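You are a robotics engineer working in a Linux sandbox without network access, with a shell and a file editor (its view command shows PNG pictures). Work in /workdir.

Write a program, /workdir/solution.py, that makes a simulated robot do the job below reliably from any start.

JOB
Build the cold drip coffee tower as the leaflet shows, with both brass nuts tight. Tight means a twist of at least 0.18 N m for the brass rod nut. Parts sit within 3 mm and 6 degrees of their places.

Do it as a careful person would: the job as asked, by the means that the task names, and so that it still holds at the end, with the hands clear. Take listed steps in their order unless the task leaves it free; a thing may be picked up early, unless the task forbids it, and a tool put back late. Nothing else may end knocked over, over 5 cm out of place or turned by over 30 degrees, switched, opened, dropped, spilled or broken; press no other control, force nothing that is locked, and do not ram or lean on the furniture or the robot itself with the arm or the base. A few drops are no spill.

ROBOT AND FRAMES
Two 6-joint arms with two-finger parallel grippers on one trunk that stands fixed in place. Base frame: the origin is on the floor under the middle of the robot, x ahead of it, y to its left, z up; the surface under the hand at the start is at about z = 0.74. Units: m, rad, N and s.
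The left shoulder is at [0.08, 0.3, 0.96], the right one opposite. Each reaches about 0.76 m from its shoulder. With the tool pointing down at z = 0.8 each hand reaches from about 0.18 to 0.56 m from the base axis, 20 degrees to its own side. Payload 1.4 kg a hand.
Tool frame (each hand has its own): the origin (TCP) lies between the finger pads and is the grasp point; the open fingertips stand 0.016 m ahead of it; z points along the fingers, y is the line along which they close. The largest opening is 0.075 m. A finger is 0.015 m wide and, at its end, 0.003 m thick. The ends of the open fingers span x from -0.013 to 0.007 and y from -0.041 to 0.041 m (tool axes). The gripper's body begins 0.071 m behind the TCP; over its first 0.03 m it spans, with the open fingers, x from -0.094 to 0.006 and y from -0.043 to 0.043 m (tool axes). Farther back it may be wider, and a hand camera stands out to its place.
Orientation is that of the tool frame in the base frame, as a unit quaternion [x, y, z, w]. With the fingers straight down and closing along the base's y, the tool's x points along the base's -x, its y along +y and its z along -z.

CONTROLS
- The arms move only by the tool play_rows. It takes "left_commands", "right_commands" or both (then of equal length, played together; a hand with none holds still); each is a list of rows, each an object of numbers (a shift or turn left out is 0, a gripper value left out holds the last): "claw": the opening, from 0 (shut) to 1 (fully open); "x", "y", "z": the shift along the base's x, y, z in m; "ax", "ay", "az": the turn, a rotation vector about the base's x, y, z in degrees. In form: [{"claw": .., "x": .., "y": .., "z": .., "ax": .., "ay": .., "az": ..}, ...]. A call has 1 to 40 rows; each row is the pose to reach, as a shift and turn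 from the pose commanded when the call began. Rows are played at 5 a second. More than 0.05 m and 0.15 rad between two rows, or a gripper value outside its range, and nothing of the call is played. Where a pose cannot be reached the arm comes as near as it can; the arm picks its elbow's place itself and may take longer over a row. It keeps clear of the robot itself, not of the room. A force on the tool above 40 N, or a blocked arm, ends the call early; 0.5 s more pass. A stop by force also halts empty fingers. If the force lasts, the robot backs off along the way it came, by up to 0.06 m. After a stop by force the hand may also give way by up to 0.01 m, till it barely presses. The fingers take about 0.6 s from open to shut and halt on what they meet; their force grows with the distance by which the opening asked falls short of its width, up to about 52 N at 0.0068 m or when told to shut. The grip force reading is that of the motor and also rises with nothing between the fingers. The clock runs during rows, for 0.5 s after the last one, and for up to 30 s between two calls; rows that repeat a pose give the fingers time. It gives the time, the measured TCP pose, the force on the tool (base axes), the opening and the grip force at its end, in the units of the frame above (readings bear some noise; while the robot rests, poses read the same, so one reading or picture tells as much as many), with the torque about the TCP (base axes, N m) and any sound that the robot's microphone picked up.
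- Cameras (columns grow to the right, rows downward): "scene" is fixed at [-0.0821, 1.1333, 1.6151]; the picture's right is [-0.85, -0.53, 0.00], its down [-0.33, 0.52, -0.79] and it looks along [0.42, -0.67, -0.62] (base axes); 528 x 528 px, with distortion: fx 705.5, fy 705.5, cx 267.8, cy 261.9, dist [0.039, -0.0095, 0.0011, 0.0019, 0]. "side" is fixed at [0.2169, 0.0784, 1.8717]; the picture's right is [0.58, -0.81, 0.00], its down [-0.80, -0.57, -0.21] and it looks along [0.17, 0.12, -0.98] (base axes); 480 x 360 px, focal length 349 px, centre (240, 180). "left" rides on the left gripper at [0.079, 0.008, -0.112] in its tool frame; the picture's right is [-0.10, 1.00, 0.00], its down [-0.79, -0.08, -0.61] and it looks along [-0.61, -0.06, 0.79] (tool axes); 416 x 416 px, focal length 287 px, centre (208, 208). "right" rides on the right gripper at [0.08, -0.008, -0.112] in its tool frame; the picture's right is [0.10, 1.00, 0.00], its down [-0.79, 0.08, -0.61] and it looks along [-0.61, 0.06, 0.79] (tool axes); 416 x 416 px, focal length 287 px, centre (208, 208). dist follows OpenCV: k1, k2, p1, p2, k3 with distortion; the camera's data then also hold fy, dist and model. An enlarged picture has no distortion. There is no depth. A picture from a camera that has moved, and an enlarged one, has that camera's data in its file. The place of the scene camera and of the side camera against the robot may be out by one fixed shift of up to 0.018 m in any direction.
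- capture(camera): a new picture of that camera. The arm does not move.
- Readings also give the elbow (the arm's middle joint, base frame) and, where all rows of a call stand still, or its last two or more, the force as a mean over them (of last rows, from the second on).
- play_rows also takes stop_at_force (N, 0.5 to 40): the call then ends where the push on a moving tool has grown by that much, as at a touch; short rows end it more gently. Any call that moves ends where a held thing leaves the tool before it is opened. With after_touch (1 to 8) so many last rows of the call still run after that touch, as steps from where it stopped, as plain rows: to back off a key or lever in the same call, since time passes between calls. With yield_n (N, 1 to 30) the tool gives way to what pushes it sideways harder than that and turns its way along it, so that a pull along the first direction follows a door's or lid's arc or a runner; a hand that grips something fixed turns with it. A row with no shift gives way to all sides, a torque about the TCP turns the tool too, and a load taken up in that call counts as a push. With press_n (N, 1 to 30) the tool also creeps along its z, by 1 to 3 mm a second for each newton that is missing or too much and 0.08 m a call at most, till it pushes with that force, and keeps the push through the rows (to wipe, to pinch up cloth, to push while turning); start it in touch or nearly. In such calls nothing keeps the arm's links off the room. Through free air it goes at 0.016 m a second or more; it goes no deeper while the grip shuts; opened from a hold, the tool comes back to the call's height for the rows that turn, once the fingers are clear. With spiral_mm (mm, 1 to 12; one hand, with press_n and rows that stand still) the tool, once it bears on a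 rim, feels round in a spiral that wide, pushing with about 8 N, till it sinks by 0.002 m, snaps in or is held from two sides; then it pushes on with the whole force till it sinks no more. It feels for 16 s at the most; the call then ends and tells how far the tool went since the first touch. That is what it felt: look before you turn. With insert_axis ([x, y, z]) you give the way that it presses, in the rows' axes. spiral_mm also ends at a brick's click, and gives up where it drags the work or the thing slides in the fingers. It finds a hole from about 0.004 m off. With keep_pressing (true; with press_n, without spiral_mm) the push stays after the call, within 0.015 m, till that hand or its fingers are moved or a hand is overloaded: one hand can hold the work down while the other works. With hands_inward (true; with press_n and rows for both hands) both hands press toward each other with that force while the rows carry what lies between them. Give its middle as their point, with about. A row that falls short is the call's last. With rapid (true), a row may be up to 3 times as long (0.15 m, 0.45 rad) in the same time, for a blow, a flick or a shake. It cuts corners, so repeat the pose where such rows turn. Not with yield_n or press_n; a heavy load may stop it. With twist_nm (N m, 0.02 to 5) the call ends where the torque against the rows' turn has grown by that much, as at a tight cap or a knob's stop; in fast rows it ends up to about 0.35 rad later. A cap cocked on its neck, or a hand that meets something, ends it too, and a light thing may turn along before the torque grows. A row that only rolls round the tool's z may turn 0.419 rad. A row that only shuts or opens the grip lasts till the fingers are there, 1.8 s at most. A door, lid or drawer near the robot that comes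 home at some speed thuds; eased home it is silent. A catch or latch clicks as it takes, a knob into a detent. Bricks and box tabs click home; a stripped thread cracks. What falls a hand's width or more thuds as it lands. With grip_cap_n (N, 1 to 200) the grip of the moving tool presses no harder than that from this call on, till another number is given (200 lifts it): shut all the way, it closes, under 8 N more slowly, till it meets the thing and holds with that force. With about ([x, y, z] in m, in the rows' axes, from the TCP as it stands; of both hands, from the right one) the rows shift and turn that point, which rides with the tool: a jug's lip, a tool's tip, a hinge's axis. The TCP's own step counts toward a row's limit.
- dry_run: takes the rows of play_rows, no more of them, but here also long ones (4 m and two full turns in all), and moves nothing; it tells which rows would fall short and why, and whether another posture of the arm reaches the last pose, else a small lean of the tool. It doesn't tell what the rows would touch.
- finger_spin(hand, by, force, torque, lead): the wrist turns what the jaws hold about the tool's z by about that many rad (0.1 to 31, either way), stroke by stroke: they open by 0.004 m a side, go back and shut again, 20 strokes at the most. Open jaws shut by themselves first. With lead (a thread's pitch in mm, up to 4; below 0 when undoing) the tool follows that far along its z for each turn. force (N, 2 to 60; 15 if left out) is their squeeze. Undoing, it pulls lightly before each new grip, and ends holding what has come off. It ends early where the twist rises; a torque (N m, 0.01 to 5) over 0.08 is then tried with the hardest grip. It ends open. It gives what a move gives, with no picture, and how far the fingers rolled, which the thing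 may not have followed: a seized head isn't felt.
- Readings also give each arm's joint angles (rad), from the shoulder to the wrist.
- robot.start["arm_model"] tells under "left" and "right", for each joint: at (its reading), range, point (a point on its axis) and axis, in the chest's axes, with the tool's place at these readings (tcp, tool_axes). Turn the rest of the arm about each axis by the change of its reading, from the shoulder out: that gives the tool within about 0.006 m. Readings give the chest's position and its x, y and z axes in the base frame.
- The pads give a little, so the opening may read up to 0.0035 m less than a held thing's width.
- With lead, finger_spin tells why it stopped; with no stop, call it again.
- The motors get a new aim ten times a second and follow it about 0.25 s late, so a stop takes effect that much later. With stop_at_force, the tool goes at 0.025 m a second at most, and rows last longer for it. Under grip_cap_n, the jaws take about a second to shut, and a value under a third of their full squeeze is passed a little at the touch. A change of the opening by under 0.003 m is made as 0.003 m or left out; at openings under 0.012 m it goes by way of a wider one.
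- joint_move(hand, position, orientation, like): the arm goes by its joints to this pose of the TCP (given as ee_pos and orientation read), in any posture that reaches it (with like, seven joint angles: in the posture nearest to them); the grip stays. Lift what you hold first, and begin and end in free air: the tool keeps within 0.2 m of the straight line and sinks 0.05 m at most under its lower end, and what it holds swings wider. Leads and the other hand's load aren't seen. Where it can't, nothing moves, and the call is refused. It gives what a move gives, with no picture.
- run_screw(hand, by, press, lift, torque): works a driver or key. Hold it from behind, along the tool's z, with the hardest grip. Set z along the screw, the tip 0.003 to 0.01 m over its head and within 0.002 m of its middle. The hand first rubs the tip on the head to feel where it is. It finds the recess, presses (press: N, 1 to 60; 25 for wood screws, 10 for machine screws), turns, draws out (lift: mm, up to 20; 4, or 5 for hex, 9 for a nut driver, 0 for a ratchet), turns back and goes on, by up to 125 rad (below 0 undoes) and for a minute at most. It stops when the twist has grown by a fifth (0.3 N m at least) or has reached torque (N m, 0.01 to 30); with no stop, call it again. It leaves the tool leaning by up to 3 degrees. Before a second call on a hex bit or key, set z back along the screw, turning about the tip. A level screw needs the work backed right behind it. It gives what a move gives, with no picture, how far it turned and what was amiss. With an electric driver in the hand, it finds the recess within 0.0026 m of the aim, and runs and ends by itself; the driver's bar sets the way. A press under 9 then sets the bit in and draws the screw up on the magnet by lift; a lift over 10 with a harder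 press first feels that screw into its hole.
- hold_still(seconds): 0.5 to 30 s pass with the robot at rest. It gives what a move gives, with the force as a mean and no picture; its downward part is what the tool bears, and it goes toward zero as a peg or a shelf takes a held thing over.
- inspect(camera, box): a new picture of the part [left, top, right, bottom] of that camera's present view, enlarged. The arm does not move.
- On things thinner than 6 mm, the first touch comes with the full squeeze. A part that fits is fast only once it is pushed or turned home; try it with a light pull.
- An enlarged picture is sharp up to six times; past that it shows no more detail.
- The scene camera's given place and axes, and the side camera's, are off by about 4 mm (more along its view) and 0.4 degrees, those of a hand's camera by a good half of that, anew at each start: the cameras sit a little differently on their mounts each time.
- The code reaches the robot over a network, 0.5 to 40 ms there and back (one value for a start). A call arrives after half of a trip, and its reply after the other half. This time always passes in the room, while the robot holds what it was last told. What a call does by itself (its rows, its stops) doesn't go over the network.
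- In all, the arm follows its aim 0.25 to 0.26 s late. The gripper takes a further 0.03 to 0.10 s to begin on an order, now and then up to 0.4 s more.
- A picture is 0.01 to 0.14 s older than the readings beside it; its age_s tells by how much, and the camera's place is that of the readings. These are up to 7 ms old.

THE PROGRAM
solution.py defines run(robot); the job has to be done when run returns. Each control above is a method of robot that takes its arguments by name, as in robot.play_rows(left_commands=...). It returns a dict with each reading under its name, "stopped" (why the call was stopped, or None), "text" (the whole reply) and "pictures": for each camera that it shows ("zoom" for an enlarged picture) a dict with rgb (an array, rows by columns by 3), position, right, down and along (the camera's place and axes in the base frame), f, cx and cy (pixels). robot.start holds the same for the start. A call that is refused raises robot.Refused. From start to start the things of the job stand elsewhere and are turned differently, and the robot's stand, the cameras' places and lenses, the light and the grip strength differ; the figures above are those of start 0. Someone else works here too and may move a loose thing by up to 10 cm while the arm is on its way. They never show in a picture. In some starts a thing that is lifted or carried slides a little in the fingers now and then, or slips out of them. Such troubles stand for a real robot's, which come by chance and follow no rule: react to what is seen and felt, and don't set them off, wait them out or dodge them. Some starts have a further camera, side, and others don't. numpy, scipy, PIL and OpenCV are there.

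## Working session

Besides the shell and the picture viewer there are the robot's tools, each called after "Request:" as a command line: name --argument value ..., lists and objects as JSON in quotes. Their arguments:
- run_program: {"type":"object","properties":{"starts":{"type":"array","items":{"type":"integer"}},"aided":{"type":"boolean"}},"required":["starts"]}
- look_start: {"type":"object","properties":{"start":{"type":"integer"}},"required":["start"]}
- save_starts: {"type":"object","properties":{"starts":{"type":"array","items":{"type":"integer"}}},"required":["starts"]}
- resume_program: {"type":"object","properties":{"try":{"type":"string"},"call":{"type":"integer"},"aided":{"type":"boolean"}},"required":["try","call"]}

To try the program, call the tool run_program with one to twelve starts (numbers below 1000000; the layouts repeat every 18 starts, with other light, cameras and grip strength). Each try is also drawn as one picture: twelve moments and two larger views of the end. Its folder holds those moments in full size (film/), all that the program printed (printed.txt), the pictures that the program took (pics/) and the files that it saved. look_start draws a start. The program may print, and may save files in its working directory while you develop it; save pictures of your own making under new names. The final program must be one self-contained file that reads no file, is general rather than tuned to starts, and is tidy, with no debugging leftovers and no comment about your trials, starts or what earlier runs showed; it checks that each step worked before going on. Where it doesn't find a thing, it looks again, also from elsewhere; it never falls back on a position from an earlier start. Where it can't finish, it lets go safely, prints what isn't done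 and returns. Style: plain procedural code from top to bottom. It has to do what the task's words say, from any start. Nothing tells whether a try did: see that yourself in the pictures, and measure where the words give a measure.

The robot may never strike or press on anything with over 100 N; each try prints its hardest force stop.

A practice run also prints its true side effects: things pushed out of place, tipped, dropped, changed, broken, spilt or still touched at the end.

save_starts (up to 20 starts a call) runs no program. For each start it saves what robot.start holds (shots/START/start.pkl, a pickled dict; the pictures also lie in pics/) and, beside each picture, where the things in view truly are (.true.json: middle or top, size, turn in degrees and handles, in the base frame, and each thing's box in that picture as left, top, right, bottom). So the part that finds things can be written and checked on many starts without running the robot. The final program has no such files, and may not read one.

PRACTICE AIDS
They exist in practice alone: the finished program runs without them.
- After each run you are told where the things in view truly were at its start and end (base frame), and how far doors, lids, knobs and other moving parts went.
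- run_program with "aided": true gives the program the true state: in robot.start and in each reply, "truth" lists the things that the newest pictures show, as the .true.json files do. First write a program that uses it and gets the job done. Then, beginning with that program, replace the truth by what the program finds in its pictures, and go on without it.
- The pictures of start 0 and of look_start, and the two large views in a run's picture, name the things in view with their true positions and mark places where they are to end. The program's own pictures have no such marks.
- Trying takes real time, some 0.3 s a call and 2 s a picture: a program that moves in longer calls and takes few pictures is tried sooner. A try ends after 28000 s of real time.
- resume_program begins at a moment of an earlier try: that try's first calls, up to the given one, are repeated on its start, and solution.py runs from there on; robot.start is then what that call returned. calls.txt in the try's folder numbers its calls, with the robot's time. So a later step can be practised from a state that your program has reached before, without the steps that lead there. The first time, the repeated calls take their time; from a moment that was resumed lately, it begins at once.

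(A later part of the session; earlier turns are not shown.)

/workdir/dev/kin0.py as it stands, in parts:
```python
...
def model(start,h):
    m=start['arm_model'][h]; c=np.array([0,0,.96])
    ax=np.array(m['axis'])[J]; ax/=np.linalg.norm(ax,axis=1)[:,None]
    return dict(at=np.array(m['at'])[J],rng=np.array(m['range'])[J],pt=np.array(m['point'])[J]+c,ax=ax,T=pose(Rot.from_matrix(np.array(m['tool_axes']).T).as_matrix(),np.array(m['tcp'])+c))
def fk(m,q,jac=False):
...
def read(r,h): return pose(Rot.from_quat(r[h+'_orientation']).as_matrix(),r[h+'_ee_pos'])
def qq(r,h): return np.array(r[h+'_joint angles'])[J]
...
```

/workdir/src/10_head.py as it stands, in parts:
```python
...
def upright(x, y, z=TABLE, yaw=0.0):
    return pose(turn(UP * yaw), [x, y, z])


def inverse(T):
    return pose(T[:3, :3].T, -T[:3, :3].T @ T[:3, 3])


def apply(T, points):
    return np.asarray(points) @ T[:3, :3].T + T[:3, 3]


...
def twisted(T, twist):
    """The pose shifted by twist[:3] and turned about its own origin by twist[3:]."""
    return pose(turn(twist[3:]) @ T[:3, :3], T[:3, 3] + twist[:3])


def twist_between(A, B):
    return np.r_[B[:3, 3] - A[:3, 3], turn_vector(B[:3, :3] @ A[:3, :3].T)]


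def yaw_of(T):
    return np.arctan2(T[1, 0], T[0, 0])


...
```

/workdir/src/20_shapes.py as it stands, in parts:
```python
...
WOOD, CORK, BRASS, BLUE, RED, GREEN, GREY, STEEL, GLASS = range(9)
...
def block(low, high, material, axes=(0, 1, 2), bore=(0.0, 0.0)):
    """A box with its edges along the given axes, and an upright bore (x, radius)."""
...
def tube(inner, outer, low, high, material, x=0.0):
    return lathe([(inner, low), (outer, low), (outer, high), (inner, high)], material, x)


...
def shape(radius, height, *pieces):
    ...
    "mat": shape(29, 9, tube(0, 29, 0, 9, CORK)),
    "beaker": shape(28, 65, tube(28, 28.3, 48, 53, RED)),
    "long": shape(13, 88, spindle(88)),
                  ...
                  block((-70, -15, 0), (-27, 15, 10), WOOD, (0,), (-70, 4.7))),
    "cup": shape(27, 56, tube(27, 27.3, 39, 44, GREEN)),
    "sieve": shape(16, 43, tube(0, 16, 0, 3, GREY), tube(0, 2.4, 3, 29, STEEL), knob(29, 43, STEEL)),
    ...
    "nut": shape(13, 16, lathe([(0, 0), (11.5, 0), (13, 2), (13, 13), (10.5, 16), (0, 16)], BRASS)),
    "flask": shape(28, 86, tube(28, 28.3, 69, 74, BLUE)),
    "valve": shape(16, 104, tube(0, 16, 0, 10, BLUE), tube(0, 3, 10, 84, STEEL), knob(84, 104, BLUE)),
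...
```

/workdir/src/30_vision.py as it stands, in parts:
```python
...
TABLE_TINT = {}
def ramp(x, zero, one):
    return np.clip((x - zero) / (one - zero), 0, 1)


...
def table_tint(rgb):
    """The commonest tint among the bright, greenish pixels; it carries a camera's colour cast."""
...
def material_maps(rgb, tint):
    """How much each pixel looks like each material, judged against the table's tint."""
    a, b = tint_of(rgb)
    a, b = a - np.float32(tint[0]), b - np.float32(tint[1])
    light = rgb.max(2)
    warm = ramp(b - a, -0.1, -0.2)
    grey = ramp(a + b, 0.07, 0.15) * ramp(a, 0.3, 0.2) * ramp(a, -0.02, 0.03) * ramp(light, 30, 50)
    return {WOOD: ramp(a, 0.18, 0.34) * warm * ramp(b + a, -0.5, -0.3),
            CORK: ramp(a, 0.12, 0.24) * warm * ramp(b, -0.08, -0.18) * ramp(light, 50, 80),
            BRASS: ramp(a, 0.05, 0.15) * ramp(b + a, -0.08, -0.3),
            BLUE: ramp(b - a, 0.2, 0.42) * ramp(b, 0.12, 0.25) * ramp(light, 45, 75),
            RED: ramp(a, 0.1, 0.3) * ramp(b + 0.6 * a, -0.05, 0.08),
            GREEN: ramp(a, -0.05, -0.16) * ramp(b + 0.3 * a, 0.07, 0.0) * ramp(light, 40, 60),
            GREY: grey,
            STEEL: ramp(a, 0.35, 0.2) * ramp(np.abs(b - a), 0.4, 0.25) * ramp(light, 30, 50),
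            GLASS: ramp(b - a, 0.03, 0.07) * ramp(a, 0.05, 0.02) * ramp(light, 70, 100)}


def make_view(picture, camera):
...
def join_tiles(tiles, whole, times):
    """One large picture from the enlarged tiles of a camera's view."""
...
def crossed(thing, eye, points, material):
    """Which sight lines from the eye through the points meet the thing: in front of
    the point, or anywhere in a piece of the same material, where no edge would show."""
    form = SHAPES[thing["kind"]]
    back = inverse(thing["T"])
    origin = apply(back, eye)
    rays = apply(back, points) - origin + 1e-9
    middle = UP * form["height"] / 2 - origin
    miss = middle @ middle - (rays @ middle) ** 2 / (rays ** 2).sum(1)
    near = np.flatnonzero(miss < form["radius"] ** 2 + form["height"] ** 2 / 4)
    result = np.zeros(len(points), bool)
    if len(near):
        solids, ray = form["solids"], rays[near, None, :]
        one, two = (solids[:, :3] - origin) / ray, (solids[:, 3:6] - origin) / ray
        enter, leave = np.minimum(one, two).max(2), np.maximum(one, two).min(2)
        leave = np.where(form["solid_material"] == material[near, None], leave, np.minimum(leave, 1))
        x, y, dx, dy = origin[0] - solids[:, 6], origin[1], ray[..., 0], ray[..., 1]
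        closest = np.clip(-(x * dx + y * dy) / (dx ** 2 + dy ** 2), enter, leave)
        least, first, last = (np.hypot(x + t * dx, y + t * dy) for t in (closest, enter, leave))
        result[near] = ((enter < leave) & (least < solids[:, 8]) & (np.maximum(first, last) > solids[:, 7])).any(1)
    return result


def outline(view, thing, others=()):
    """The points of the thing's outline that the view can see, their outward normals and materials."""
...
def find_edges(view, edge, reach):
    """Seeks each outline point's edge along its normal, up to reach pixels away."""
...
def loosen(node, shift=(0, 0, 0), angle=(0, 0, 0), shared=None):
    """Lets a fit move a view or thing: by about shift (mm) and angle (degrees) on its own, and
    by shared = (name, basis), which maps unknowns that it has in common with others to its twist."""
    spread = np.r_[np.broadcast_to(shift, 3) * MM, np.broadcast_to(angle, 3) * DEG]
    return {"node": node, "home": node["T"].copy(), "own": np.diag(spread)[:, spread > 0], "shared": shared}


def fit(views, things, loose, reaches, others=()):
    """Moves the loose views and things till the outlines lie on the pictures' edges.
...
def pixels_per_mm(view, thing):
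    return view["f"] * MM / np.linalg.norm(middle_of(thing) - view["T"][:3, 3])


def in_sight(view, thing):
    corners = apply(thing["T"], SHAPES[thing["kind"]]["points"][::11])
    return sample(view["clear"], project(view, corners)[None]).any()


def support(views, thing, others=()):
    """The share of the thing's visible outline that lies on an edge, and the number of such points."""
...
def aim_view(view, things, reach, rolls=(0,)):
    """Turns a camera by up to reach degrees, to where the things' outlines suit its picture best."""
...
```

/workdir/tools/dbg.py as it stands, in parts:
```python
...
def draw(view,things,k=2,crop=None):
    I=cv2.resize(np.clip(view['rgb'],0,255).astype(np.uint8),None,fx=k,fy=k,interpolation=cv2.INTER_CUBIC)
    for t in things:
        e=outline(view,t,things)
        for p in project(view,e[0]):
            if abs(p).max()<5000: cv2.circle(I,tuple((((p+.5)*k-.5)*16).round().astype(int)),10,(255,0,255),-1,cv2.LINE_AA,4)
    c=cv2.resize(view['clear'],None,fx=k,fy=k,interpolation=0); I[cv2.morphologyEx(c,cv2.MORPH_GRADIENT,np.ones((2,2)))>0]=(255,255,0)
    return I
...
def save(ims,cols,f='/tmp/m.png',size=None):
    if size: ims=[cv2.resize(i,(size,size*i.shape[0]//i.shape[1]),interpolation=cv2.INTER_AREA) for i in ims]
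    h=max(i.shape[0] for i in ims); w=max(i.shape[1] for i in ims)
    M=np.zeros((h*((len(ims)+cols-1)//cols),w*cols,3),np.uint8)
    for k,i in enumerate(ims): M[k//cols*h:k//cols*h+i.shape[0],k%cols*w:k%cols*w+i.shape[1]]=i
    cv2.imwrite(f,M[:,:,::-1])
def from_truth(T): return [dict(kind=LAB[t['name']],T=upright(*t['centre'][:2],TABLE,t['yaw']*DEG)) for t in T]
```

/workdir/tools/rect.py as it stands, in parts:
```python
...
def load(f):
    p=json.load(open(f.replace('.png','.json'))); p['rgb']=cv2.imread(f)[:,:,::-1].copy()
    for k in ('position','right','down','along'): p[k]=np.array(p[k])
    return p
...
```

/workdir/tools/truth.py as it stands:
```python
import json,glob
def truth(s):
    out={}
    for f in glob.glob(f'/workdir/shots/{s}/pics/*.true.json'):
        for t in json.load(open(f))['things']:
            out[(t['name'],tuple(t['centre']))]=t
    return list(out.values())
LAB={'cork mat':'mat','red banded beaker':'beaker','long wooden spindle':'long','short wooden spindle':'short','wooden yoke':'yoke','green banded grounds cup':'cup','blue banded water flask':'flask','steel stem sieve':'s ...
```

View /tmp/m.png

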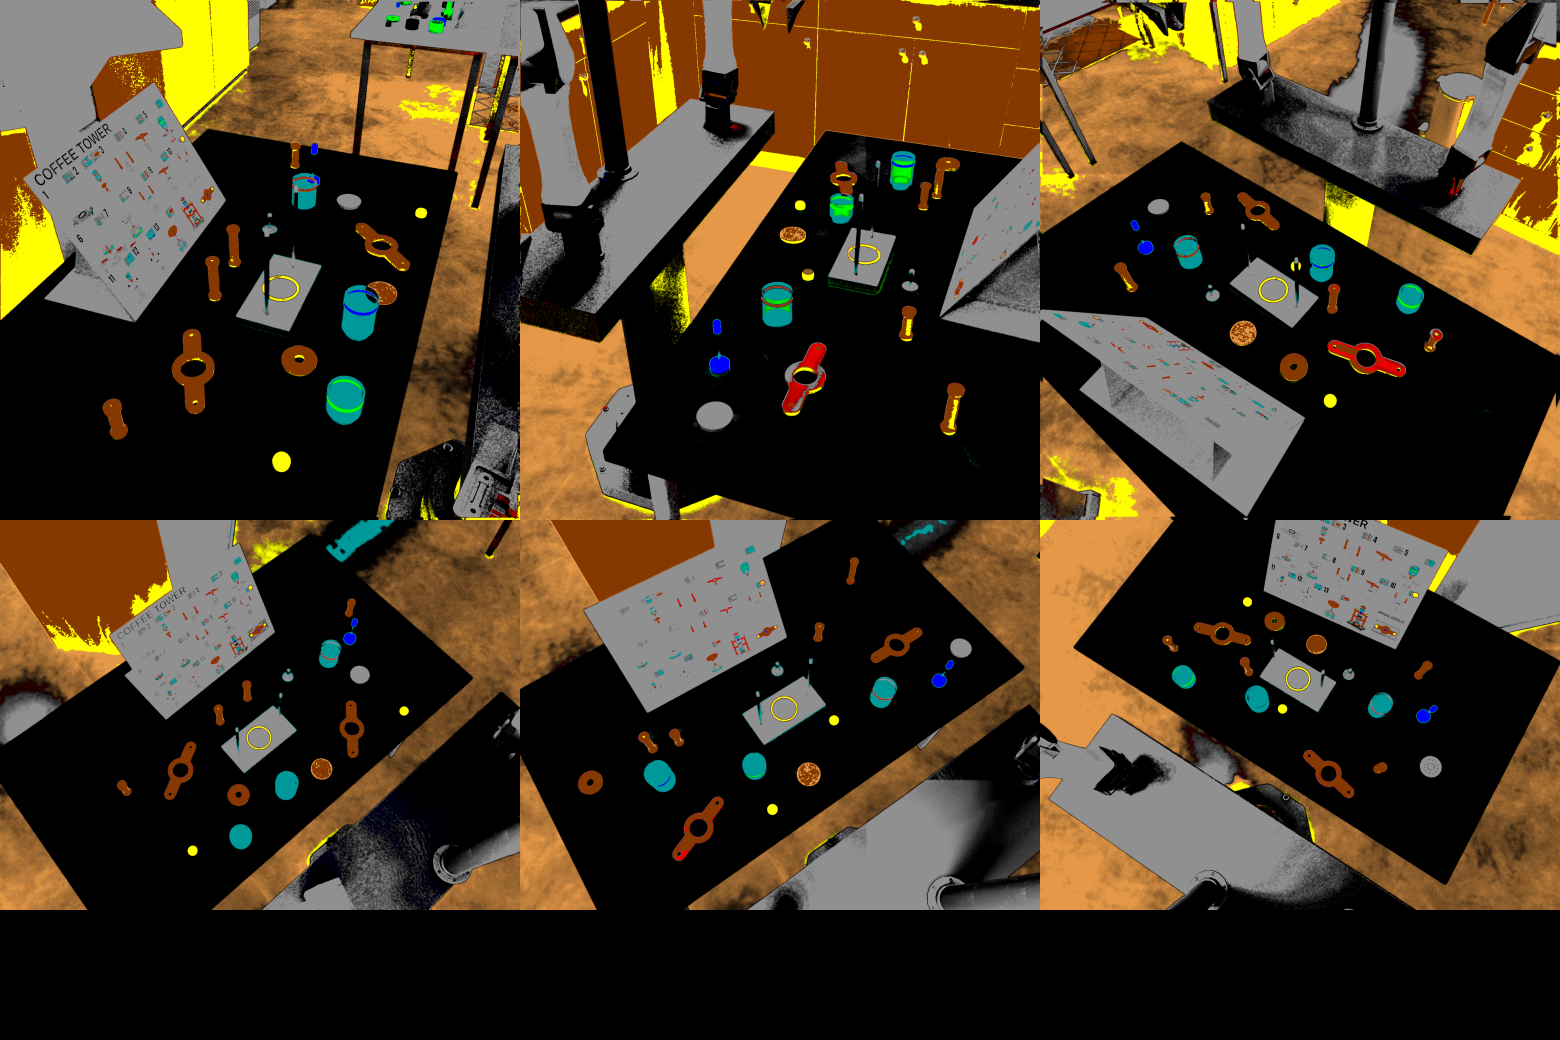

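```bash
cd /workdir; python3 - <<'EOF'
import re
s=open('src/30_vision.py').read()
s=s.replace("WOOD: ramp(a, 0.18, 0.34) * warm * ramp(b + a, -0.5, -0.3),","WOOD: ramp(a, 0.15, 0.27) * ramp(b - a, -0.01, -0.07) * ramp(b + 1.6 * a, -0.4, -0.2),")
s=s.replace("BRASS: ramp(a, 0.05, 0.15) * ramp(b + a, -0.08, -0.3),","BRASS: ramp(a, 0.03, 0.12) * ramp(b + 1.3 * a, -0.05, -0.25),")
s=s.replace("""        leave = np.where(form["solid_material"] == material[near, None], leave, np.minimum(leave, 1))
""","""        leave = np.where(form["solid_material"] == material[near, None], leave,
                         np.minimum(leave, form["solid_material"] != GLASS))
""")
open('src/30_vision.py','w').write(s)
s=open('src/20_shapes.py').read()
s=s.replace("tube(28, 28.3, 48, 53, RED))","tube(28, 28.3, 48, 53, RED), tube(0, 28, 0, 65, GLASS))")
s=s.replace("tube(27, 27.3, 39, 44, GREEN))","tube(27, 27.3, 39, 44, GREEN), tube(0, 27, 14, 56, GLASS), tube(0, 20, 0, 14, GLASS))")
s=s.replace("tube(28, 28.3, 69, 74, BLUE))","tube(28, 28.3, 69, 74, BLUE), tube(0, 28, 14, 86, GLASS), tube(0, 20, 0, 14, GLASS))")
open('src/20_shapes.py','w').write(s)
EOF
cat > /tmp/b.py <<'EOF'
exec(open('/workdir/tools/dbg.py').read())
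sys.path.insert(0,'dev'); import kin0
np.set_printoptions(precision=1,suppress=True,linewidth=220)
ims=[]; OUT={}
for s in (7,13,3):
    D=pickle.load(open(f'runs/006_start{s}/log.pkl','rb'))
    for c,p in D['start']['pictures'].items(): TABLE_TINT[c]=table_tint(p['rgb'])
    things=from_truth(D['start']['truth'])+[pickle.load(open(f'/tmp/base{s}.pkl','rb'))[0]]
    for h in HANDS:
        W=[w for w in D['views']+D['small'] if w['h']==h]
        dark=np.percentile(np.array([w['pic']['rgb'].max(2) for w in W[:24]]),70,axis=0)<100
        dark=cv2.dilate(cv2.morphologyEx(dark.astype(np.uint8),cv2.MORPH_CLOSE,np.ones((21,21))),np.ones((9,9)))
        out=[]
        for k,w in enumerate(W):
            v=make_view(w['pic'],h); v['clear'][dark>0]=0; L=loosen(v,15,4)
            aim_view(v,things,9,(-6,-3,0,3,6)); fit([v],things,[L],[14,10,8,6,4,3,2,2])
            sup=[support([v],t,things) for t in things]; n=sum(a[1] for a in sup); nt=sum(a[1]>15 and a[0]>.4 for a in sup)
            Tr=kin0.read(w['r'],h); Tt=v['T']@inverse(L['home'])@Tr
            e=twist_between(Tr,Tt)
            if k<24 and k%4==0: print(s,h,k,n,nt,e[:3]*1e3,e[3:]@Tr[:3,:3]/DEG,kin0.qq(w['r'],h)/DEG)
            out.append(dict(r=w['r'],qc=w['qc'],Tcam=v['T'],Tcam0=L['home'],n=n,nt=nt))
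            if k in (3,): ims.append(draw(v,things)[:520])
        OUT[s,h]=(kin0.model(D['start'],h),out)
pickle.dump(OUT,open('/tmp/cal.pkl','wb'))
save(ims,2)
EOF
time python3 /tmp/b.py
```

```text
7 left 0 826 8 [ 3.5 11.5 -1.2] [-1.6  4.4  1.8] [ 48.2   1.4  94.4  65.8  84.9 -17.2]
7 left 4 1727 15 [ 0.3  7.1 -1.3] [-3.2  1.8  3.2] [ 38.8 -21.9 100.9  78.7  98.4  21.4]
7 left 8 1629 13 [-3.3  4.5 -3.9] [-0.3  3.9  1.4] [  6.7 -29.1 109.8  71.5  73.  -28.7]
7 left 12 1029 8 [-3.2 -3.8 -2. ] [0.1 4.1 1.5] [ -3.9  27.9  59.8  69.5  75.  -33.6]
7 left 16 1125 9 [-3.6 -4.5 -2.5] [-0.2  3.8  1.4] [-10.4   9.3  81.7  65.7  76.4 -30.9]
7 left 20 490 5 [-2.2 -9.  -0.1] [2.4 2.9 1.1] [-23.9  52.3  47.5  72.6  72.8 -69.5]
7 right 0 1399 11 [ 0.3 -4.2 -4.8] [ 1.  -0.1 -0.5] [ 56.8 -21.7 104.6  69.2  91.3   2.7]
7 right 4 572 7 [-4.7  0.5 -1.8] [ 0.1 -0.4 -0.5] [ 21.5 -17.7 102.4  74.3 105.8  35.8]
7 right 8 494 7 [-4.1 -2.1 -1.3] [ 0.3 -0.3 -0.2] [10.5 17.4 72.9 77.2 94.1 21.7]
7 right 12 383 4 [-4.9 -3.   4. ] [ 0.3  0.1 -1. ] [-5.6 11.6 72.7 81.2 95.2 18.6]
7 right 16 5 0 [-1.5 -0.6 -2.1] [ 0.3  0.6 -0.2] [-18.3  35.6  37.1  72.   87.2  -4.2]
7 right 20 108 1 [-2.9 -1.   3.6] [ 1.1  0.6 -0.2] [-27.4  35.3  70.9  73.1  88.8 -14.6]
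13 left 0 870 8 [-4.2 -1.3  3.4] [ 0.3 -1.  -0.1] [ 48.3   1.8  94.5  66.   85.  -17.4]
13 left 4 1488 12 [-7.4 -4.3  3.6] [ 1.5 -0.9  0.3] [ 38.4 -21.9 100.3  78.9  98.   21.3]
13 left 8 1460 14 [-5.8 -1.   3.7] [ 0.2 -1.5  0.5] [  6.  -29.  109.7  71.7  72.7 -29.4]
13 left 12 662 7 [-3.4 -0.9  6.9] [ 0.2 -1.   0.4] [ -3.9  28.7  58.7  70.2  75.1 -33.9]
13 left 16 997 9 [-4.9 -0.4  3.4] [ 0.2 -1.8  0.5] [-10.2   9.6  81.2  65.8  76.9 -31. ]
13 left 20 474 6 [-4.6  1.4  2.7] [-0.8 -1.8  0.3] [-23.9  52.1  47.6  72.6  72.9 -69.5]
13 right 0 1174 10 [ 1.9 -2.9 -1.7] [ 1.   1.  -2.2] [ 57.  -21.8 104.9  69.2  91.    2.9]
13 right 4 981 8 [-3.8 -0.  -1.1] [ 0.5  0.  -2.7] [ 21.4 -17.7 102.4  74.2 105.4  35.8]
13 right 8 741 5 [-0.1 -1.6  2. ] [ 0.6  0.5 -2. ] [10.2 17.9 72.3 77.1 93.6 21.7]
13 right 12 480 4 [-0.5  0.2  3.5] [ 0.4  0.6 -2. ] [-5.6 11.8 72.5 81.3 95.4 18.3]
13 right 16 108 1 [-13.5   0.5   7.4] [-0.   0.3 -1.2] [-18.1  34.9  38.3  71.2  87.6  -4.5]
13 right 20 355 3 [ 0.9 -0.9  1.2] [-0.6  0.4 -1.8] [-27.4  35.4  70.9  73.   88.7 -14.4]
3 left 0 703 7 [ -0.4  -9.8 -10.1] [-2.4  1.2  3. ] [ 48.3   1.2  94.1  66.3  84.5 -17.6]
3 left 4 1536 14 [ 3.3 -2.2 -4.3] [-0.9 -0.3  3.5] [ 38.6 -21.8 100.3  78.7  98.6  21.6]
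3 left 8 1416 13 [ 4.6 -1.6 -2.8] [-0.5  0.4  3.3] [  6.3 -28.9 109.7  71.8  73.  -29. ]
3 left 12 719 7 [ 1.1 -4.5 -1.2] [-0.8  0.2  3.3] [ -4.   28.3  59.2  69.5  74.9 -34.1]
3 left 16 946 10 [ 3.7 -3.9 -2.4] [-0.5  0.1  3.3] [-10.5   9.8  81.1  65.6  76.4 -31.1]
3 left 20 446 5 [ 5.7 -5.8 -1.7] [-0.2  0.3  3.3] [-23.8  53.   46.1  72.7  72.5 -69.7]
3 right 0 1138 11 [-2.1  0.2 -9.1] [1.9 0.4 0.6] [ 57.  -21.7 104.2  69.6  91.2   3.1]
3 right 4 555 6 [-1.9  2.8  1.1] [ 0.8 -0.   0.7] [ 21.4 -17.6 102.2  74.5 105.9  36. ]
3 right 8 440 6 [-1.7  0.4 -0.7] [0.9 0.1 1.2] [10.1 17.4 73.  76.9 94.  22. ]
3 right 12 342 4 [-4.   1.3 -0.8] [ 0.5 -0.3  1.1] [-5.6 12.  72.3 81.4 95.3 18.1]
3 right 16 0 0 [-0.  0.  0.] [0. 0. 0.] [-18.1  34.2  39.9  71.4  87.3  -4.6]
3 right 20 69 2 [-9.5 -8.2  5.6] [0.2 0.1 0.8] [-27.4  35.6  71.   73.   89.  -14.2]
real	4m44.646s
user	4m42.191s
sys	0m14.633s
```

View /tmp/m.png

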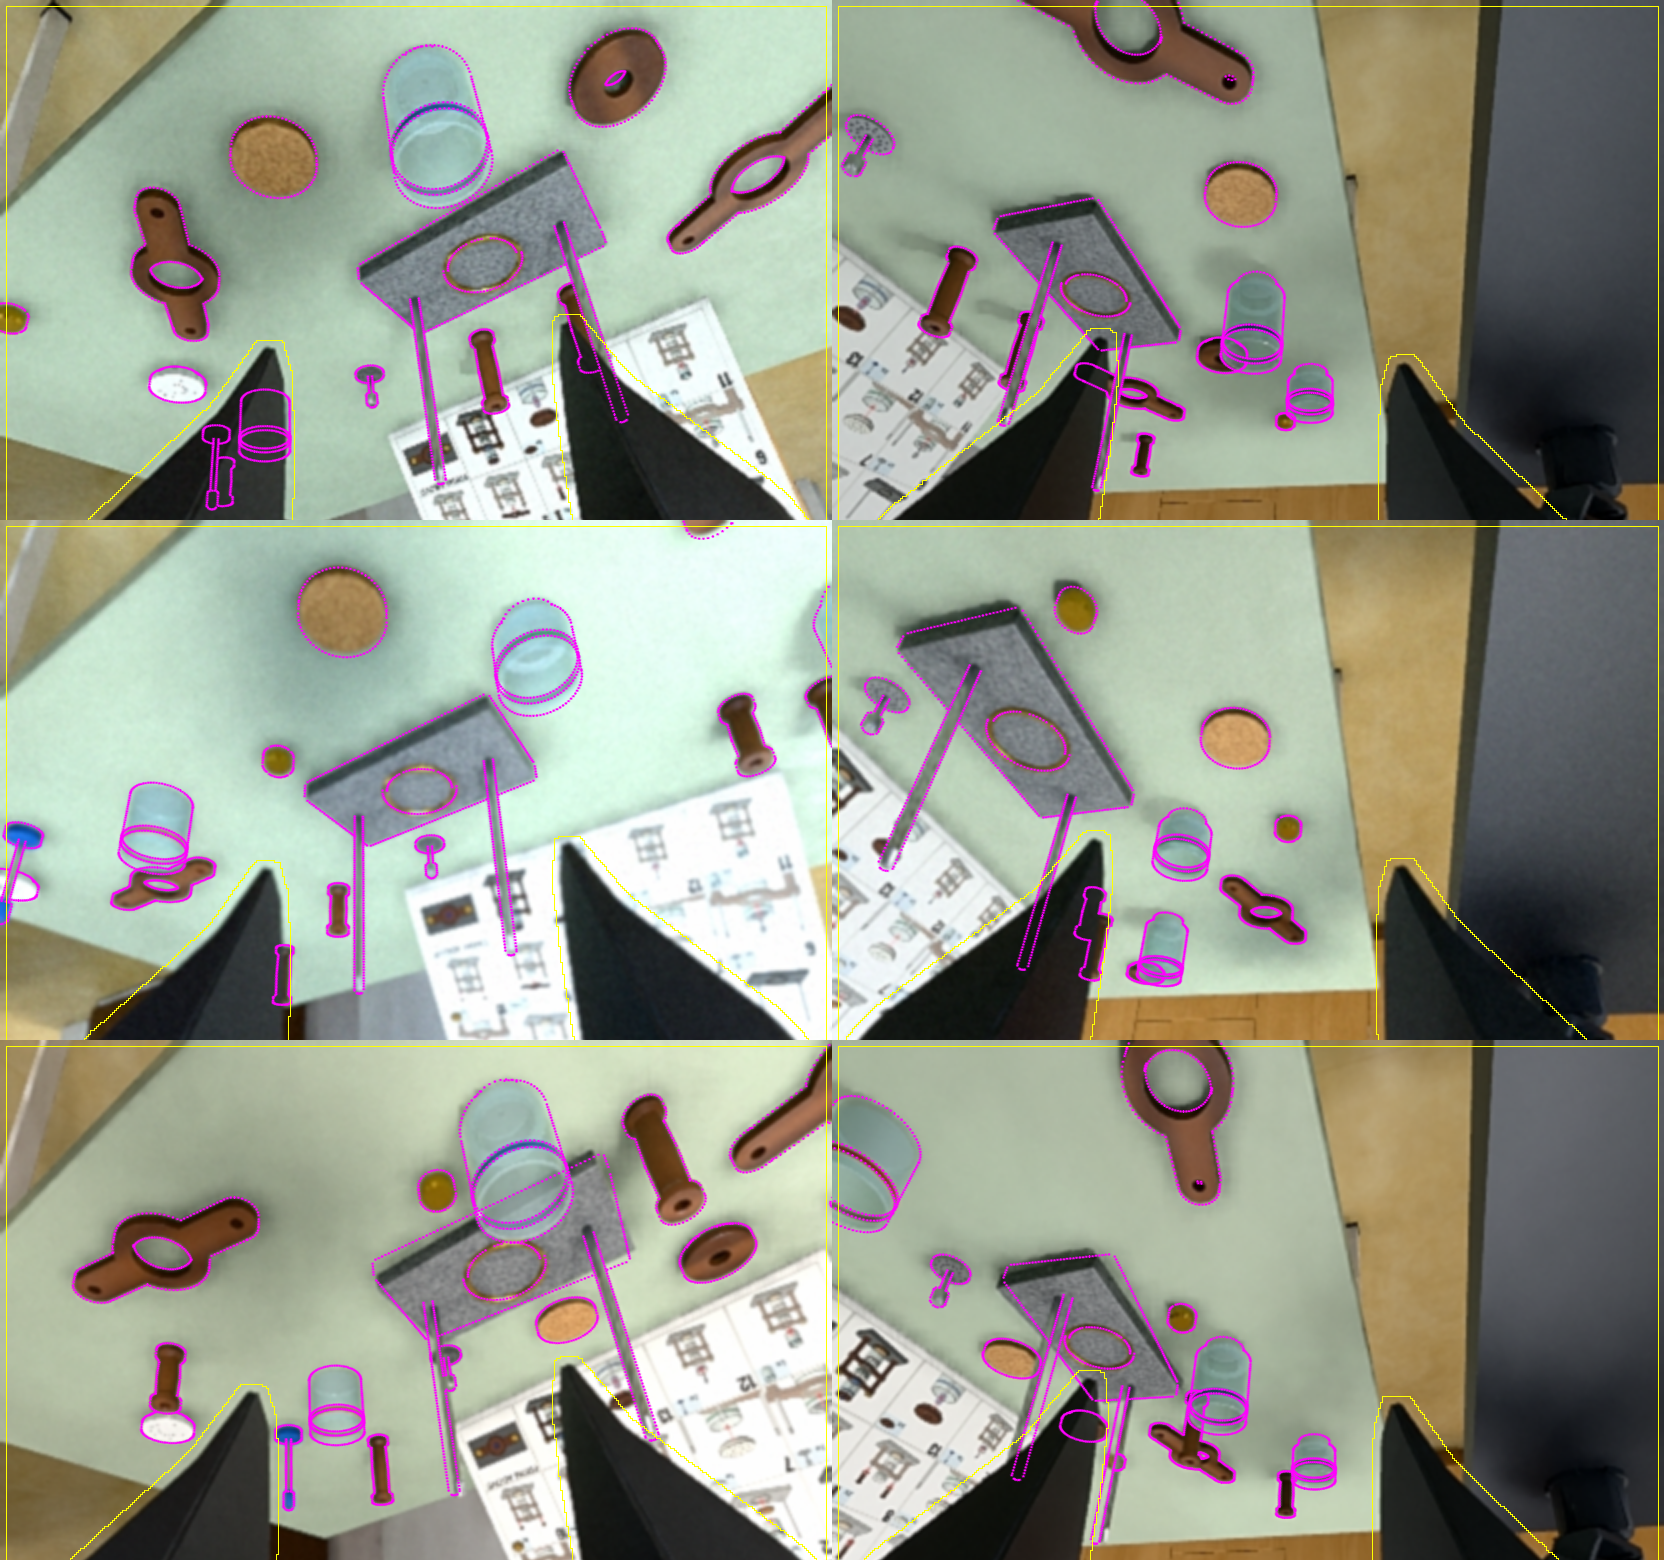

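```bash
cd /workdir; cat > tools/shapefit.py <<'EOF'
exec(open('/workdir/tools/dbg.py').read())
OUT=pickle.load(open('/tmp/cal.pkl','rb')); R={}
for s in (7,13,3):
    D=pickle.load(open(f'runs/006_start{s}/log.pkl','rb'))
    for c,p in D['start']['pictures'].items(): TABLE_TINT[c]=table_tint(p['rgb'])
    b,Ts=pickle.load(open(f'/tmp/base{s}.pkl','rb')); b['T']=upright(*b['T'][:2,3],TABLE,90*DEG)
    things=from_truth(D['start']['truth'])+[b]; V=[]; V2=[]
    for c,T in zip(('scene','side'),Ts):
        v=make_view(join_tiles(D['tiles'][c],D['start']['pictures'][c],3),c); v['T']=T; V.append(v)
    for h in HANDS:
        W=[w for w in D['views']+D['small'] if w['h']==h]
        dark=np.percentile(np.array([w['pic']['rgb'].max(2) for w in W[:24]]),70,axis=0)<100
        dark=cv2.dilate(cv2.morphologyEx(dark.astype(np.uint8),cv2.MORPH_CLOSE,np.ones((21,21))),np.ones((9,9)))
        for k,(w,o) in enumerate(zip(W,OUT[s,h][1])):
            if o['nt']<5 or (k>=24 and len(sys.argv)<2): continue
            v=make_view(w['pic'],h); v['clear'][dark>0]=0; v['T']=o['Tcam']; v['o']=o; (V if k<24 else V2).append(v)
    fit(V,things,[loosen(v,15,3) for v in V]+[loosen(t,(.4,.4,0) if t is not b else (5,5,0),(0,0,1 if t['kind'] in('base','yoke') else 0)) for t in things],[4,3,2,2])
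    for v in V2: fit([v],things,[loosen(v,15,3)],[4,3,2,2])
    print(b['T'][:3,3]*1e3,yaw_of(b['T'])/DEG)
    pickle.dump((b,[v['T'] for v in V[:2]]),open(f'/tmp/base{s}.pkl','wb'))
    for v in V[2:]+V2: v['o']['Tcam']=v['T']
    for v in V:
        for t in things:
            k=pixels_per_mm(v,t)
            if k<.7 or not in_sight(v,t): continue
            e=outline(v,t,things); m=find_edges(v,e,int(3*k+1))
            if not m or not len(m['points']): continue
            idx=[np.abs(e[0]-p).sum(1).argmin() for p in m['points']]
            P=apply(inverse(t['T']),m['points'])*1e3; N=e[1][idx]@t['T'][:3,:3]
            for p,n,o,mat in zip(P,N,m['offset']/k,m['material']):
                if t['kind'] in('base','yoke') and mat!=GREY and abs(p[0])>60: p[0]-=70*np.sign(p[0])
                r=np.hypot(*p[:2]); nr=(n[:2]@p[:2])/r
                if t['kind']=='base' and mat==GREY: r=95 if abs(p[0])>94.9 else 50; nr=np.hypot(*n[:2])
                if t['kind']=='yoke' and abs(abs(p[1])-15)<.001: r=15.1; nr=abs(n[1])
                side=abs(n[2])<.06
                R.setdefault((t['kind'],int(mat),-1 if side else round(p[2]),round(r) if side else round(float(r),1)),[]).append((nr,n[2],o,k))
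pickle.dump(OUT,open('/tmp/cal.pkl','wb'))
last=None
for key in sorted(R):
    A=np.array(R[key])
    if len(A)<25: continue
    w=A[:,3].copy()
    for _ in range(8):
        x=np.linalg.solve((A[:,:2].T*w)@A[:,:2]+.5*np.eye(2),(A[:,:2].T*w)@A[:,2]); e=A[:,2]-A[:,:2]@x; w=A[:,3]/(1+(e/.5)**2)
    if key[0]!=last: print('\n'+key[0],end=': '); last=key[0]
    print(f"m{key[1]} r{key[3]}{x[0]:+.1f}"+(f" z{key[2]}{x[1]:+.1f}" if key[2]>=0 else '')+f" ({np.median(abs(e)):.1f})",end='; ')
EOF
time python3 tools/shapefit.py 1
cat > /tmp/c.py <<'EOF'
exec(open('/workdir/tools/dbg.py').read())
sys.path.insert(0,'dev'); import kin0
from scipy.optimize import least_squares
OUT=pickle.load(open('/tmp/cal.pkl','rb'))
def qest(m,r,h):
    q=kin0.qq(r,h); T=kin0.read(r,h); F,Jm,_=kin0.fk(m,q,True)
    A=np.vstack([Jm[:3]/1e-4,np.eye(6)/5e-4]); b=np.r_[(T[:3,3]-F[:3,3])/1e-4,np.zeros(6)]
    return q+np.linalg.lstsq(A,b,rcond=None)[0]
for (s,h),(m,out) in OUT.items():
    O=[o for o in out[:25] if o['nt']>=5]
    for o in out: o['q']=qest(m,o['r'],h)
    mount=inverse(kin0.read(O[0]['r'],h))@O[0]['Tcam0']
    def pred(x,o,mode):
        T,Jm,P=kin0.fk(m,o['q'],True); com=apply(T,[-.044,0,-.15])
        tau=(np.cross(com-P,-UP)*Jm[3:].T).sum(1)
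        dq=x[:6]+(x[12:18]*tau*3 if mode&1 else 0)+(x[18:24]*np.clip((o['qc']-o['q'])/.012,-1,1) if mode&2 else 0)
        return kin0.fk(m,o['q']+dq)@twisted(mount,x[6:12])
    def err(x,mode,O):
        return np.array([twist_between(pred(x,o,mode)@upright(0,-.08,.3),o['Tcam']@upright(0,-.08,.3)) for o in O])
    for mode in (0,1,2,3):
        OO=O+(out[25:] if mode&2 else [])
        f=lambda x: np.r_[(err(x,mode,OO)/np.r_[[1e-3]*3,[.003]*3]).ravel(),x/np.r_[[.05]*6,[.003]*3,[.005]*3,[.02]*6,[.005]*6]]
        x=least_squares(f,np.zeros(24),loss='soft_l1').x; e=err(x,mode,O)
        print(s,h,mode,len(O),np.sqrt((e**2).mean(0))*[1e3,1e3,1e3,57,57,57],x[:6]/DEG,*([x[6:9]*1e3,x[12:18]/DEG,x[18:]*1e3] if mode==3 else []))
EOF
python3 /tmp/c.py
```

```text
[505.45 109.76 740.  ] 89.83262771808316
[505.03   9.89 740.  ] 89.97223132349782
[505.19 109.99 740.  ] 89.9890294388093

base: m2 r30-0.4 (0.3); m2 r34+0.0 (0.2); m2 r30.0-0.3 z20+1.8 (0.3); m2 r31.0+0.1 z21+0.2 (0.2); m2 r34.0+0.1 z21+1.0 (0.3); m6 r95-0.4 (0.2); m6 r50.0-3.4 z0+0.6 (0.6); m6 r95.0-1.5 z0+2.6 (1.5); m6 r50.0-0.3 z18+0.3 (0.2); m6 r95.0+0.1 z18+0.0 (0.3); m7 r4-0.2 (0.3); m7 r4.0-0.2 z198+0.3 (0.6); m7 r2.4+0.0 z200-1.8 (1.4); 
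beaker: m4 r28.0+0.4 z48+1.1 (0.2); m4 r28.3+0.6 z48+2.1 (0.3); m4 r28.0-0.1 z53+1.1 (0.3); m4 r28.3+0.1 z53+1.1 (0.2); m8 r28-0.7 (0.9); m8 r28.0+0.2 z0+0.9 (0.6); m8 r28.0-0.9 z65-0.1 (0.6); 
cup: m5 r27.0-0.6 z39+2.6 (0.4); m5 r27.3+0.7 z39+2.4 (0.4); m5 r27.0-0.3 z44+0.5 (0.3); m5 r27.3+0.0 z44+1.6 (0.4); m8 r27-0.4 (0.7); m8 r20.0+0.1 z0+0.9 (0.6); m8 r27.0+0.1 z14+1.1 (0.5); m8 r27.0-0.8 z56-1.0 (0.6); 
flask: m3 r28.0+0.1 z69+0.3 (0.1); m3 r28.3+0.2 z69+0.6 (0.1); m3 r28.0-0.4 z74-0.4 (0.1); m3 r28.3+0.3 z74-0.1 (0.1); m8 r28-0.1 (0.6); m8 r20.0+0.3 z0+0.4 (1.0); m8 r28.0-0.0 z14+2.2 (0.4); m8 r28.0-0.1 z86-0.9 (0.4); 
lid: m0 r9-0.6 (0.1); m0 r29+0.0 (0.2); m0 r9.0+0.6 z0+5.6 (0.6); m0 r24.0-0.4 z0-0.3 (0.3); m0 r29.0-0.3 z5+0.8 (0.3); m0 r9.0-0.1 z15-0.6 (0.1); m0 r29.0+0.1 z15-1.8 (0.2); 
long: m0 r9-0.0 (0.2); m0 r10-0.2 (0.2); m0 r13-0.2 (0.1); m0 r13.0-0.5 z0-0.4 (0.2); m0 r13.0-0.2 z7-0.4 (0.2); m0 r13.0-0.3 z81-0.2 (0.2); m0 r13.0-0.6 z88-0.4 (0.3); 
mat: m1 r29-0.1 (0.4); m1 r29.0-0.0 z0+0.1 (0.2); m1 r29.0+0.1 z9-1.5 (0.3); 
nut: m2 r13-0.5 (0.4); m2 r11.5-1.1 z0+1.1 (0.2); m2 r13.0-1.0 z2+0.4 (0.5); m2 r13.0-0.9 z13-0.4 (0.4); m2 r10.5-0.2 z16-0.2 (0.1); 
short: m0 r9+0.1 (0.2); m0 r10-0.2 (0.1); m0 r13-0.2 (0.2); m0 r13.0-0.5 z0-0.2 (0.1); m0 r13.0-0.2 z7-0.3 (0.2); m0 r13.0-0.2 z55-0.2 (0.2); m0 r13.0-0.6 z62-0.5 (0.2); 
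sieve: m6 r16+0.1 (0.1); m6 r16.0+0.9 z0+3.7 (0.6); m6 r16.0+0.0 z3+0.4 (0.1); m7 r2-0.4 (0.5); m7 r6-0.0 (0.1); m7 r6.0+0.0 z29+0.5 (0.2); m7 r6.0-0.1 z40+0.3 (0.1); 
spreader: m6 r28-0.2 (0.2); m6 r23.0+1.7 z0+3.1 (0.4); m6 r28.0-1.2 z5-0.8 (0.4); m6 r28.0-0.1 z14-0.4 (0.1); 
valve: m3 r6-0.2 (0.1); m3 r16+0.0 (0.1); m3 r16.0-0.2 z0+0.1 (0.1); m3 r16.0+0.1 z10+1.2 (0.2); m3 r6.0-0.5 z84-2.3 (0.3); m3 r6.0-0.5 z101+0.0 (0.2); m7 r3-0.1 (0.1); 
yoke: m0 r5-0.0 (0.2); m0 r15+0.0 (0.2); m0 r21-0.2 (0.3); m0 r34+0.0 (0.2); m0 r4.7+0.5 z0-0.5 (0.8); m0 r15.0-0.2 z0+0.0 (0.2); m0 r15.1-0.1 z0-0.1 (0.1); m0 r21.0+0.1 z0-0.0 (0.2); m0 r34.0-0.1 z0-0.0 (0.1); m0 r4.7-0.0 z10-0.4 (0.2); m0 r15.0-0.1 z10-0.8 (0.2); m0 r15.1+0.1 z10-0.9 (0.1); m0 r21.0-0.2 z10-0.9 (0.2); m0 r34.0-0.0 z10-0.7 (0.1); 7 left 0 22 [1.8658 3.7561 2.2024 0.3445 0.2308 0.1805] [ 1.2638  0.7088  0.8742  1.8865  2.4023 -1.0735]
7 left 1 22 [1.5544 3.6381 1.3621 0.3366 0.3072 0.1759] [ 1.2737  1.7855 -3.3284  2.4668  2.5484 -1.0541]
7 left 2 22 [2.1236 3.699  3.629  0.3238 0.2171 0.1108] [ 1.3786  1.2508 -0.0467  2.4103  2.403  -0.8898]
7 left 3 22 [2.1953 3.5265 1.9741 0.2559 0.3781 0.1088] [ 1.2767  2.0802 -5.6253  3.1276  2.4177 -0.9743] [-5.5268  0.8587 -5.2696] [-0.     -0.6587  5.9864 -2.1111  0.0336 -0.0044] [-4.2523 -1.1941 -0.7888 -1.1682 -3.2915 -1.9574]
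7 right 0 13 [1.0701 1.3219 1.5048 0.2469 0.3376 0.2288] [ 0.3729 -0.4438  0.8855 -0.5484  0.6543  0.0097]
7 right 1 13 [1.0458 1.2537 1.4508 0.2536 0.3283 0.2271] [ 0.272  -1.1828  0.9203 -0.7121  0.604  -0.0888]
7 right 2 13 [1.0981 0.8401 1.5133 0.1749 0.3918 0.1186] [ 0.0729 -0.3808  1.062  -0.7394  0.4493 -0.2538]
7 right 3 13 [0.9646 0.7149 1.5104 0.1695 0.3731 0.116 ] [-0.0493 -1.1191  0.9846 -0.7408  0.4057 -0.3648] [ 2.1513 -1.142  -1.6054] [-0.      0.5547  0.1146  1.7668  0.1296  0.0004] [-4.5049 -1.2462 -0.7325 -1.2616 -2.561  -2.2434]
13 left 0 21 [1.1229 1.4591 1.2141 0.2676 0.2328 0.1984] [-0.2748  0.0364 -0.4322 -0.4649 -1.2264 -0.358 ]
13 left 1 21 [1.022  1.4171 1.1392 0.2598 0.2276 0.1963] [-0.352  -0.348  -0.1306 -0.6793 -1.2502 -0.4241]
13 left 2 21 [1.9131 1.3903 1.2819 0.1982 0.3104 0.1359] [-0.6146  0.0763  0.0295 -0.8398 -1.3377 -0.6425]
13 left 3 21 [1.5883 1.4941 1.0881 0.2042 0.2939 0.1346] [-0.6875 -0.8565  1.0482 -1.1314 -1.4729 -0.7103] [ 4.2777 -2.2315 -5.2727] [ 0.      0.6723 -0.7989  2.0209  0.0051 -0.0008] [-4.9215 -1.2302 -0.1991 -0.3483 -2.425  -1.5428]
13 right 0 13 [0.9932 1.629  1.4903 0.4278 0.2273 0.2045] [ 0.4558 -0.1392  0.817  -0.0469  0.4099 -1.6122]
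13 right 1 13 [0.8076 1.751  1.3148 0.4227 0.2783 0.2039] [ 0.5274  0.3623  0.2459  0.1401  0.5286 -1.5322]
13 right 2 13 [1.0852 1.414  2.2992 0.3709 0.2582 0.1347] [ 0.3199 -0.0404  0.7436 -0.0026  0.2958 -1.5718]
13 right 3 13 [0.985  1.5179 1.7467 0.3326 0.3632 0.1316] [ 0.4437  0.7632  0.1954  0.2482  0.4756 -1.4514] [-1.7177 -0.9515 -4.9059] [-0.     -0.5871  0.1617  0.0852  0.0128 -0.0012] [-4.517  -0.8922 -0.4606 -0.9919 -2.9763 -1.7284]
3 left 0 23 [1.1597 1.0633 1.4574 0.4682 0.3444 0.1761] [ 0.4924  0.1511  0.798  -0.6254  0.3484 -2.75  ]
3 left 1 23 [0.9898 1.0424 1.372  0.4678 0.3347 0.175 ] [ 0.5089  0.6523 -0.0662 -0.4601  0.4428 -2.7334]
3 left 2 23 [1.0245 0.7446 1.8138 0.4344 0.4215 0.1155] [ 0.358   0.2449  0.4893 -0.3639  0.2744 -2.7711]
3 left 3 23 [0.9861 0.6721 1.6091 0.4023 0.465  0.1157] [ 0.3897  0.8898 -0.1513 -0.1448  0.3437 -2.742 ] [-2.5408 -1.2596 -0.4438] [ 0.     -0.4083  0.3911 -0.4922 -0.0132 -0.0011] [-5.605  -0.6307 -0.703  -0.995  -2.6025 -1.3495]
3 right 0 13 [1.0726 3.2312 2.0131 0.4769 0.3768 0.1563] [ 0.4181 -0.132   0.9187 -0.537   1.0024  1.4691]
3 right 1 13 [0.9891 3.2214 1.9893 0.4826 0.3783 0.1557] [ 0.4068 -0.1331  0.897  -0.5415  1.023   1.4627]
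3 right 2 13 [0.9181 3.12   2.3535 0.4294 0.4744 0.0943] [ 0.1927  0.0953  0.5675 -0.2904  0.8369  1.4014]
3 right 3 13 [0.8078 3.0986 2.2609 0.4162 0.4959 0.0933] [ 0.1794  0.1752  0.4847 -0.2103  0.8861  1.3937] [ 2.4667 -0.0393 -1.5428] [ 0.     -0.0655 -0.0906  0.8463 -0.0986  0.0017] [-4.7595 -1.3288 -0.5348 -1.0326 -2.6378 -1.7584]
real	1m5.142s
user	1m2.691s
sys	0m1.770s
```

```bash
cd /workdir; cat > /tmp/c.py <<'EOF'
exec(open('/workdir/tools/dbg.py').read())
sys.path.insert(0,'dev'); import kin0
np.set_printoptions(precision=2,suppress=True,linewidth=220)
OUT=pickle.load(open('/tmp/cal.pkl','rb'))
def qest(m,r,h):
    q=kin0.qq(r,h); T=kin0.read(r,h); F,Jm,_=kin0.fk(m,q,True)
    A=np.vstack([Jm[:3]/1e-4,np.eye(6)/5e-4]); b=np.r_[(T[:3,3]-F[:3,3])/1e-4,np.zeros(6)]
    return q+np.linalg.lstsq(A,b,rcond=None)[0]
BL=np.array([4.7,1.1,.6,1.,2.7,1.7])*1e-3
def skew(v): return np.cross(np.eye(3),v)
for (s,h),(m,out) in OUT.items():
    O=[o for o in out[:25] if o['nt']>=5]
    mount=inverse(kin0.read(O[0]['r'],h))@O[0]['Tcam0']; E=[];B=[]
    for o in O:
        q=qest(m,o['r'],h); q=q-BL*np.clip((o['qc']-q)/.012,-1,1)
        T,Jm,P=kin0.fk(m,q,True); C=T@mount; X=C@upright(0,-.08,.3); p=X[:3,3]
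        A=Jm[3:].T; Jx=np.vstack([np.cross(A,p-P).T,A.T])
        tau=(np.cross(apply(T,[-.044,0,-.15])-P,-UP)*A).sum(1)
        def at(c,R): return np.block([[R,-skew(p-c)@R],[np.zeros((3,3)),R]])
        B.append(dict(off=Jx*.05,mount=at(C[:3,3],C[:3,:3])*np.r_[[.003]*3,[.005]*3],grav=Jx*tau*.06,gain=Jx*(q-m['at'])*.03,quad=Jx*(q-m['at'])**2*.03,
            base=at(P[0],np.eye(3))*np.r_[[.005]*3,[.02]*3],tool=at(T[:3,3],T[:3,:3])[:,3:]*.03,
            s2=np.c_[Jx*np.sin(2*q),Jx*np.cos(2*q)]*.01,s1=np.c_[Jx*np.sin(q),Jx*np.cos(q)]*.02))
        E.append(twist_between(X,o['Tcam']@upright(0,-.08,.3)))
    E=np.array(E); w=1/np.r_[[.7e-3]*3,[.002]*3]
    for keys in (['gain'],['base'],['tool'],['s1'],['s2'],['gain','grav'],['gain','base'],['gain','base','tool','grav','quad']):
        keys=['off','mount']+keys
        A=np.array([np.hstack([b[k] for k in keys]) for b in B]); Aw=(A*w[:,None]).reshape(-1,A.shape[2])
        x=np.linalg.solve(Aw.T@Aw+np.eye(A.shape[2]),Aw.T@(E*w).ravel()); e=E-A@x
        print(s,h,keys[2:],np.sqrt((e**2).mean(0))*[1e3,1e3,1e3,57,57,57],x[12:] if keys[2:]==['gain','base'] else '')
EOF
python3 /tmp/c.py
```

```text
7 left ['gain'] [1.3  2.36 1.52 0.31 0.32 0.23] 
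7 left ['base'] [0.77 0.61 0.71 0.11 0.21 0.09] 
7 left ['tool'] [1.85 3.44 2.1  0.32 0.23 0.13] 
7 left ['s1'] [1.3  2.34 1.48 0.3  0.31 0.23] 
7 left ['s2'] [1.3  2.37 1.43 0.29 0.3  0.23] 
7 left ['gain', 'grav'] [1.12 2.37 1.45 0.31 0.3  0.22] 
7 left ['gain', 'base'] [0.75 0.61 0.79 0.09 0.18 0.08] [ 0.01  0.04  0.01 -0.41 -0.26 -0.04  2.61 -0.07 -0.95  0.14 -0.87 -0.14]
7 left ['gain', 'base', 'tool', 'grav', 'quad'] [0.66 0.57 0.73 0.08 0.15 0.08] 
7 right ['gain'] [1.   0.87 1.36 0.22 0.3  0.08] 
7 right ['base'] [0.63 0.66 1.12 0.14 0.25 0.11] 
7 right ['tool'] [0.93 0.96 1.38 0.22 0.31 0.11] 
7 right ['s1'] [1.   0.81 1.31 0.21 0.3  0.08] 
7 right ['s2'] [0.97 0.81 1.31 0.2  0.3  0.08] 
7 right ['gain', 'grav'] [0.82 0.84 1.3  0.22 0.3  0.08] 
7 right ['gain', 'base'] [0.68 0.66 1.17 0.13 0.25 0.08] [ 0.05 -0.03 -0.08  0.05 -0.18 -0.04 -0.16  0.17 -1.05  0.27 -0.58  0.01]
7 right ['gain', 'base', 'tool', 'grav', 'quad'] [0.59 0.7  1.07 0.1  0.23 0.08] 
13 left ['gain'] [0.96 1.1  1.07 0.22 0.23 0.17] 
13 left ['base'] [0.51 0.64 0.66 0.13 0.2  0.12] 
13 left ['tool'] [1.08 1.41 1.19 0.23 0.21 0.14] 
13 left ['s1'] [0.88 1.07 1.11 0.22 0.21 0.17] 
13 left ['s2'] [0.87 1.06 1.17 0.22 0.2  0.17] 
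13 left ['gain', 'grav'] [0.58 0.99 1.06 0.22 0.17 0.17] 
13 left ['gain', 'base'] [0.55 0.62 0.66 0.12 0.19 0.1 ] [-0.11 -0.03 -0.05 -0.06 -0.19 -0.11 -1.37  0.4  -0.82  0.09 -0.62  0.03]
13 left ['gain', 'base', 'tool', 'grav', 'quad'] [0.45 0.57 0.61 0.12 0.14 0.1 ] 
13 right ['gain'] [0.63 0.99 1.44 0.35 0.23 0.14] 
13 right ['base'] [0.38 0.76 0.96 0.08 0.15 0.11] 
13 right ['tool'] [1.   1.45 1.53 0.35 0.23 0.14] 
13 right ['s1'] [0.48 0.93 1.4  0.3  0.23 0.13] 
13 right ['s2'] [0.42 0.96 1.42 0.29 0.23 0.13] 
13 right ['gain', 'grav'] [0.62 0.98 1.43 0.35 0.23 0.14] 
13 right ['gain', 'base'] [0.37 0.72 1.   0.08 0.13 0.09] [-0.01  0.08  0.    0.16 -0.13 -0.05  0.62  0.33 -0.93  0.05 -0.86  0.  ]
13 right ['gain', 'base', 'tool', 'grav', 'quad'] [0.24 0.62 0.87 0.09 0.12 0.09] 
3 left ['gain'] [0.82 0.62 1.53 0.43 0.32 0.13] 
3 left ['base'] [0.75 0.45 0.52 0.13 0.3  0.11] 
3 left ['tool'] [0.99 0.82 1.56 0.44 0.32 0.13] 
3 left ['s1'] [0.75 0.63 1.54 0.41 0.32 0.13] 
3 left ['s2'] [0.72 0.65 1.54 0.41 0.31 0.13] 
3 left ['gain', 'grav'] [0.72 0.65 1.56 0.43 0.32 0.12] 
3 left ['gain', 'base'] [0.64 0.49 0.57 0.12 0.28 0.1 ] [-0.12 -0.09 -0.04 -0.42 -0.29 -0.06 -0.08  0.1  -0.74  0.11 -1.29 -0.04]
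3 left ['gain', 'base', 'tool', 'grav', 'quad'] [0.56 0.47 0.57 0.11 0.27 0.1 ] 
3 right ['gain'] [0.89 2.82 1.95 0.44 0.36 0.15] 
3 right ['base'] [0.68 2.91 0.94 0.15 0.28 0.08] 
3 right ['tool'] [0.99 2.87 2.07 0.45 0.36 0.13] 
3 right ['s1'] [0.89 2.66 1.92 0.42 0.36 0.17] 
3 right ['s2'] [0.92 2.6  1.93 0.41 0.35 0.18] 
3 right ['gain', 'grav'] [0.88 2.78 1.95 0.44 0.36 0.15] 
3 right ['gain', 'base'] [0.65 2.78 0.89 0.14 0.26 0.16] [ 0.14  0.11  0.02 -0.22 -0.12  0.01  0.09  0.27 -1.11  0.01 -1.19 -0.04]
3 right ['gain', 'base', 'tool', 'grav', 'quad'] [0.77 2.43 0.9  0.14 0.22 0.16] 
```

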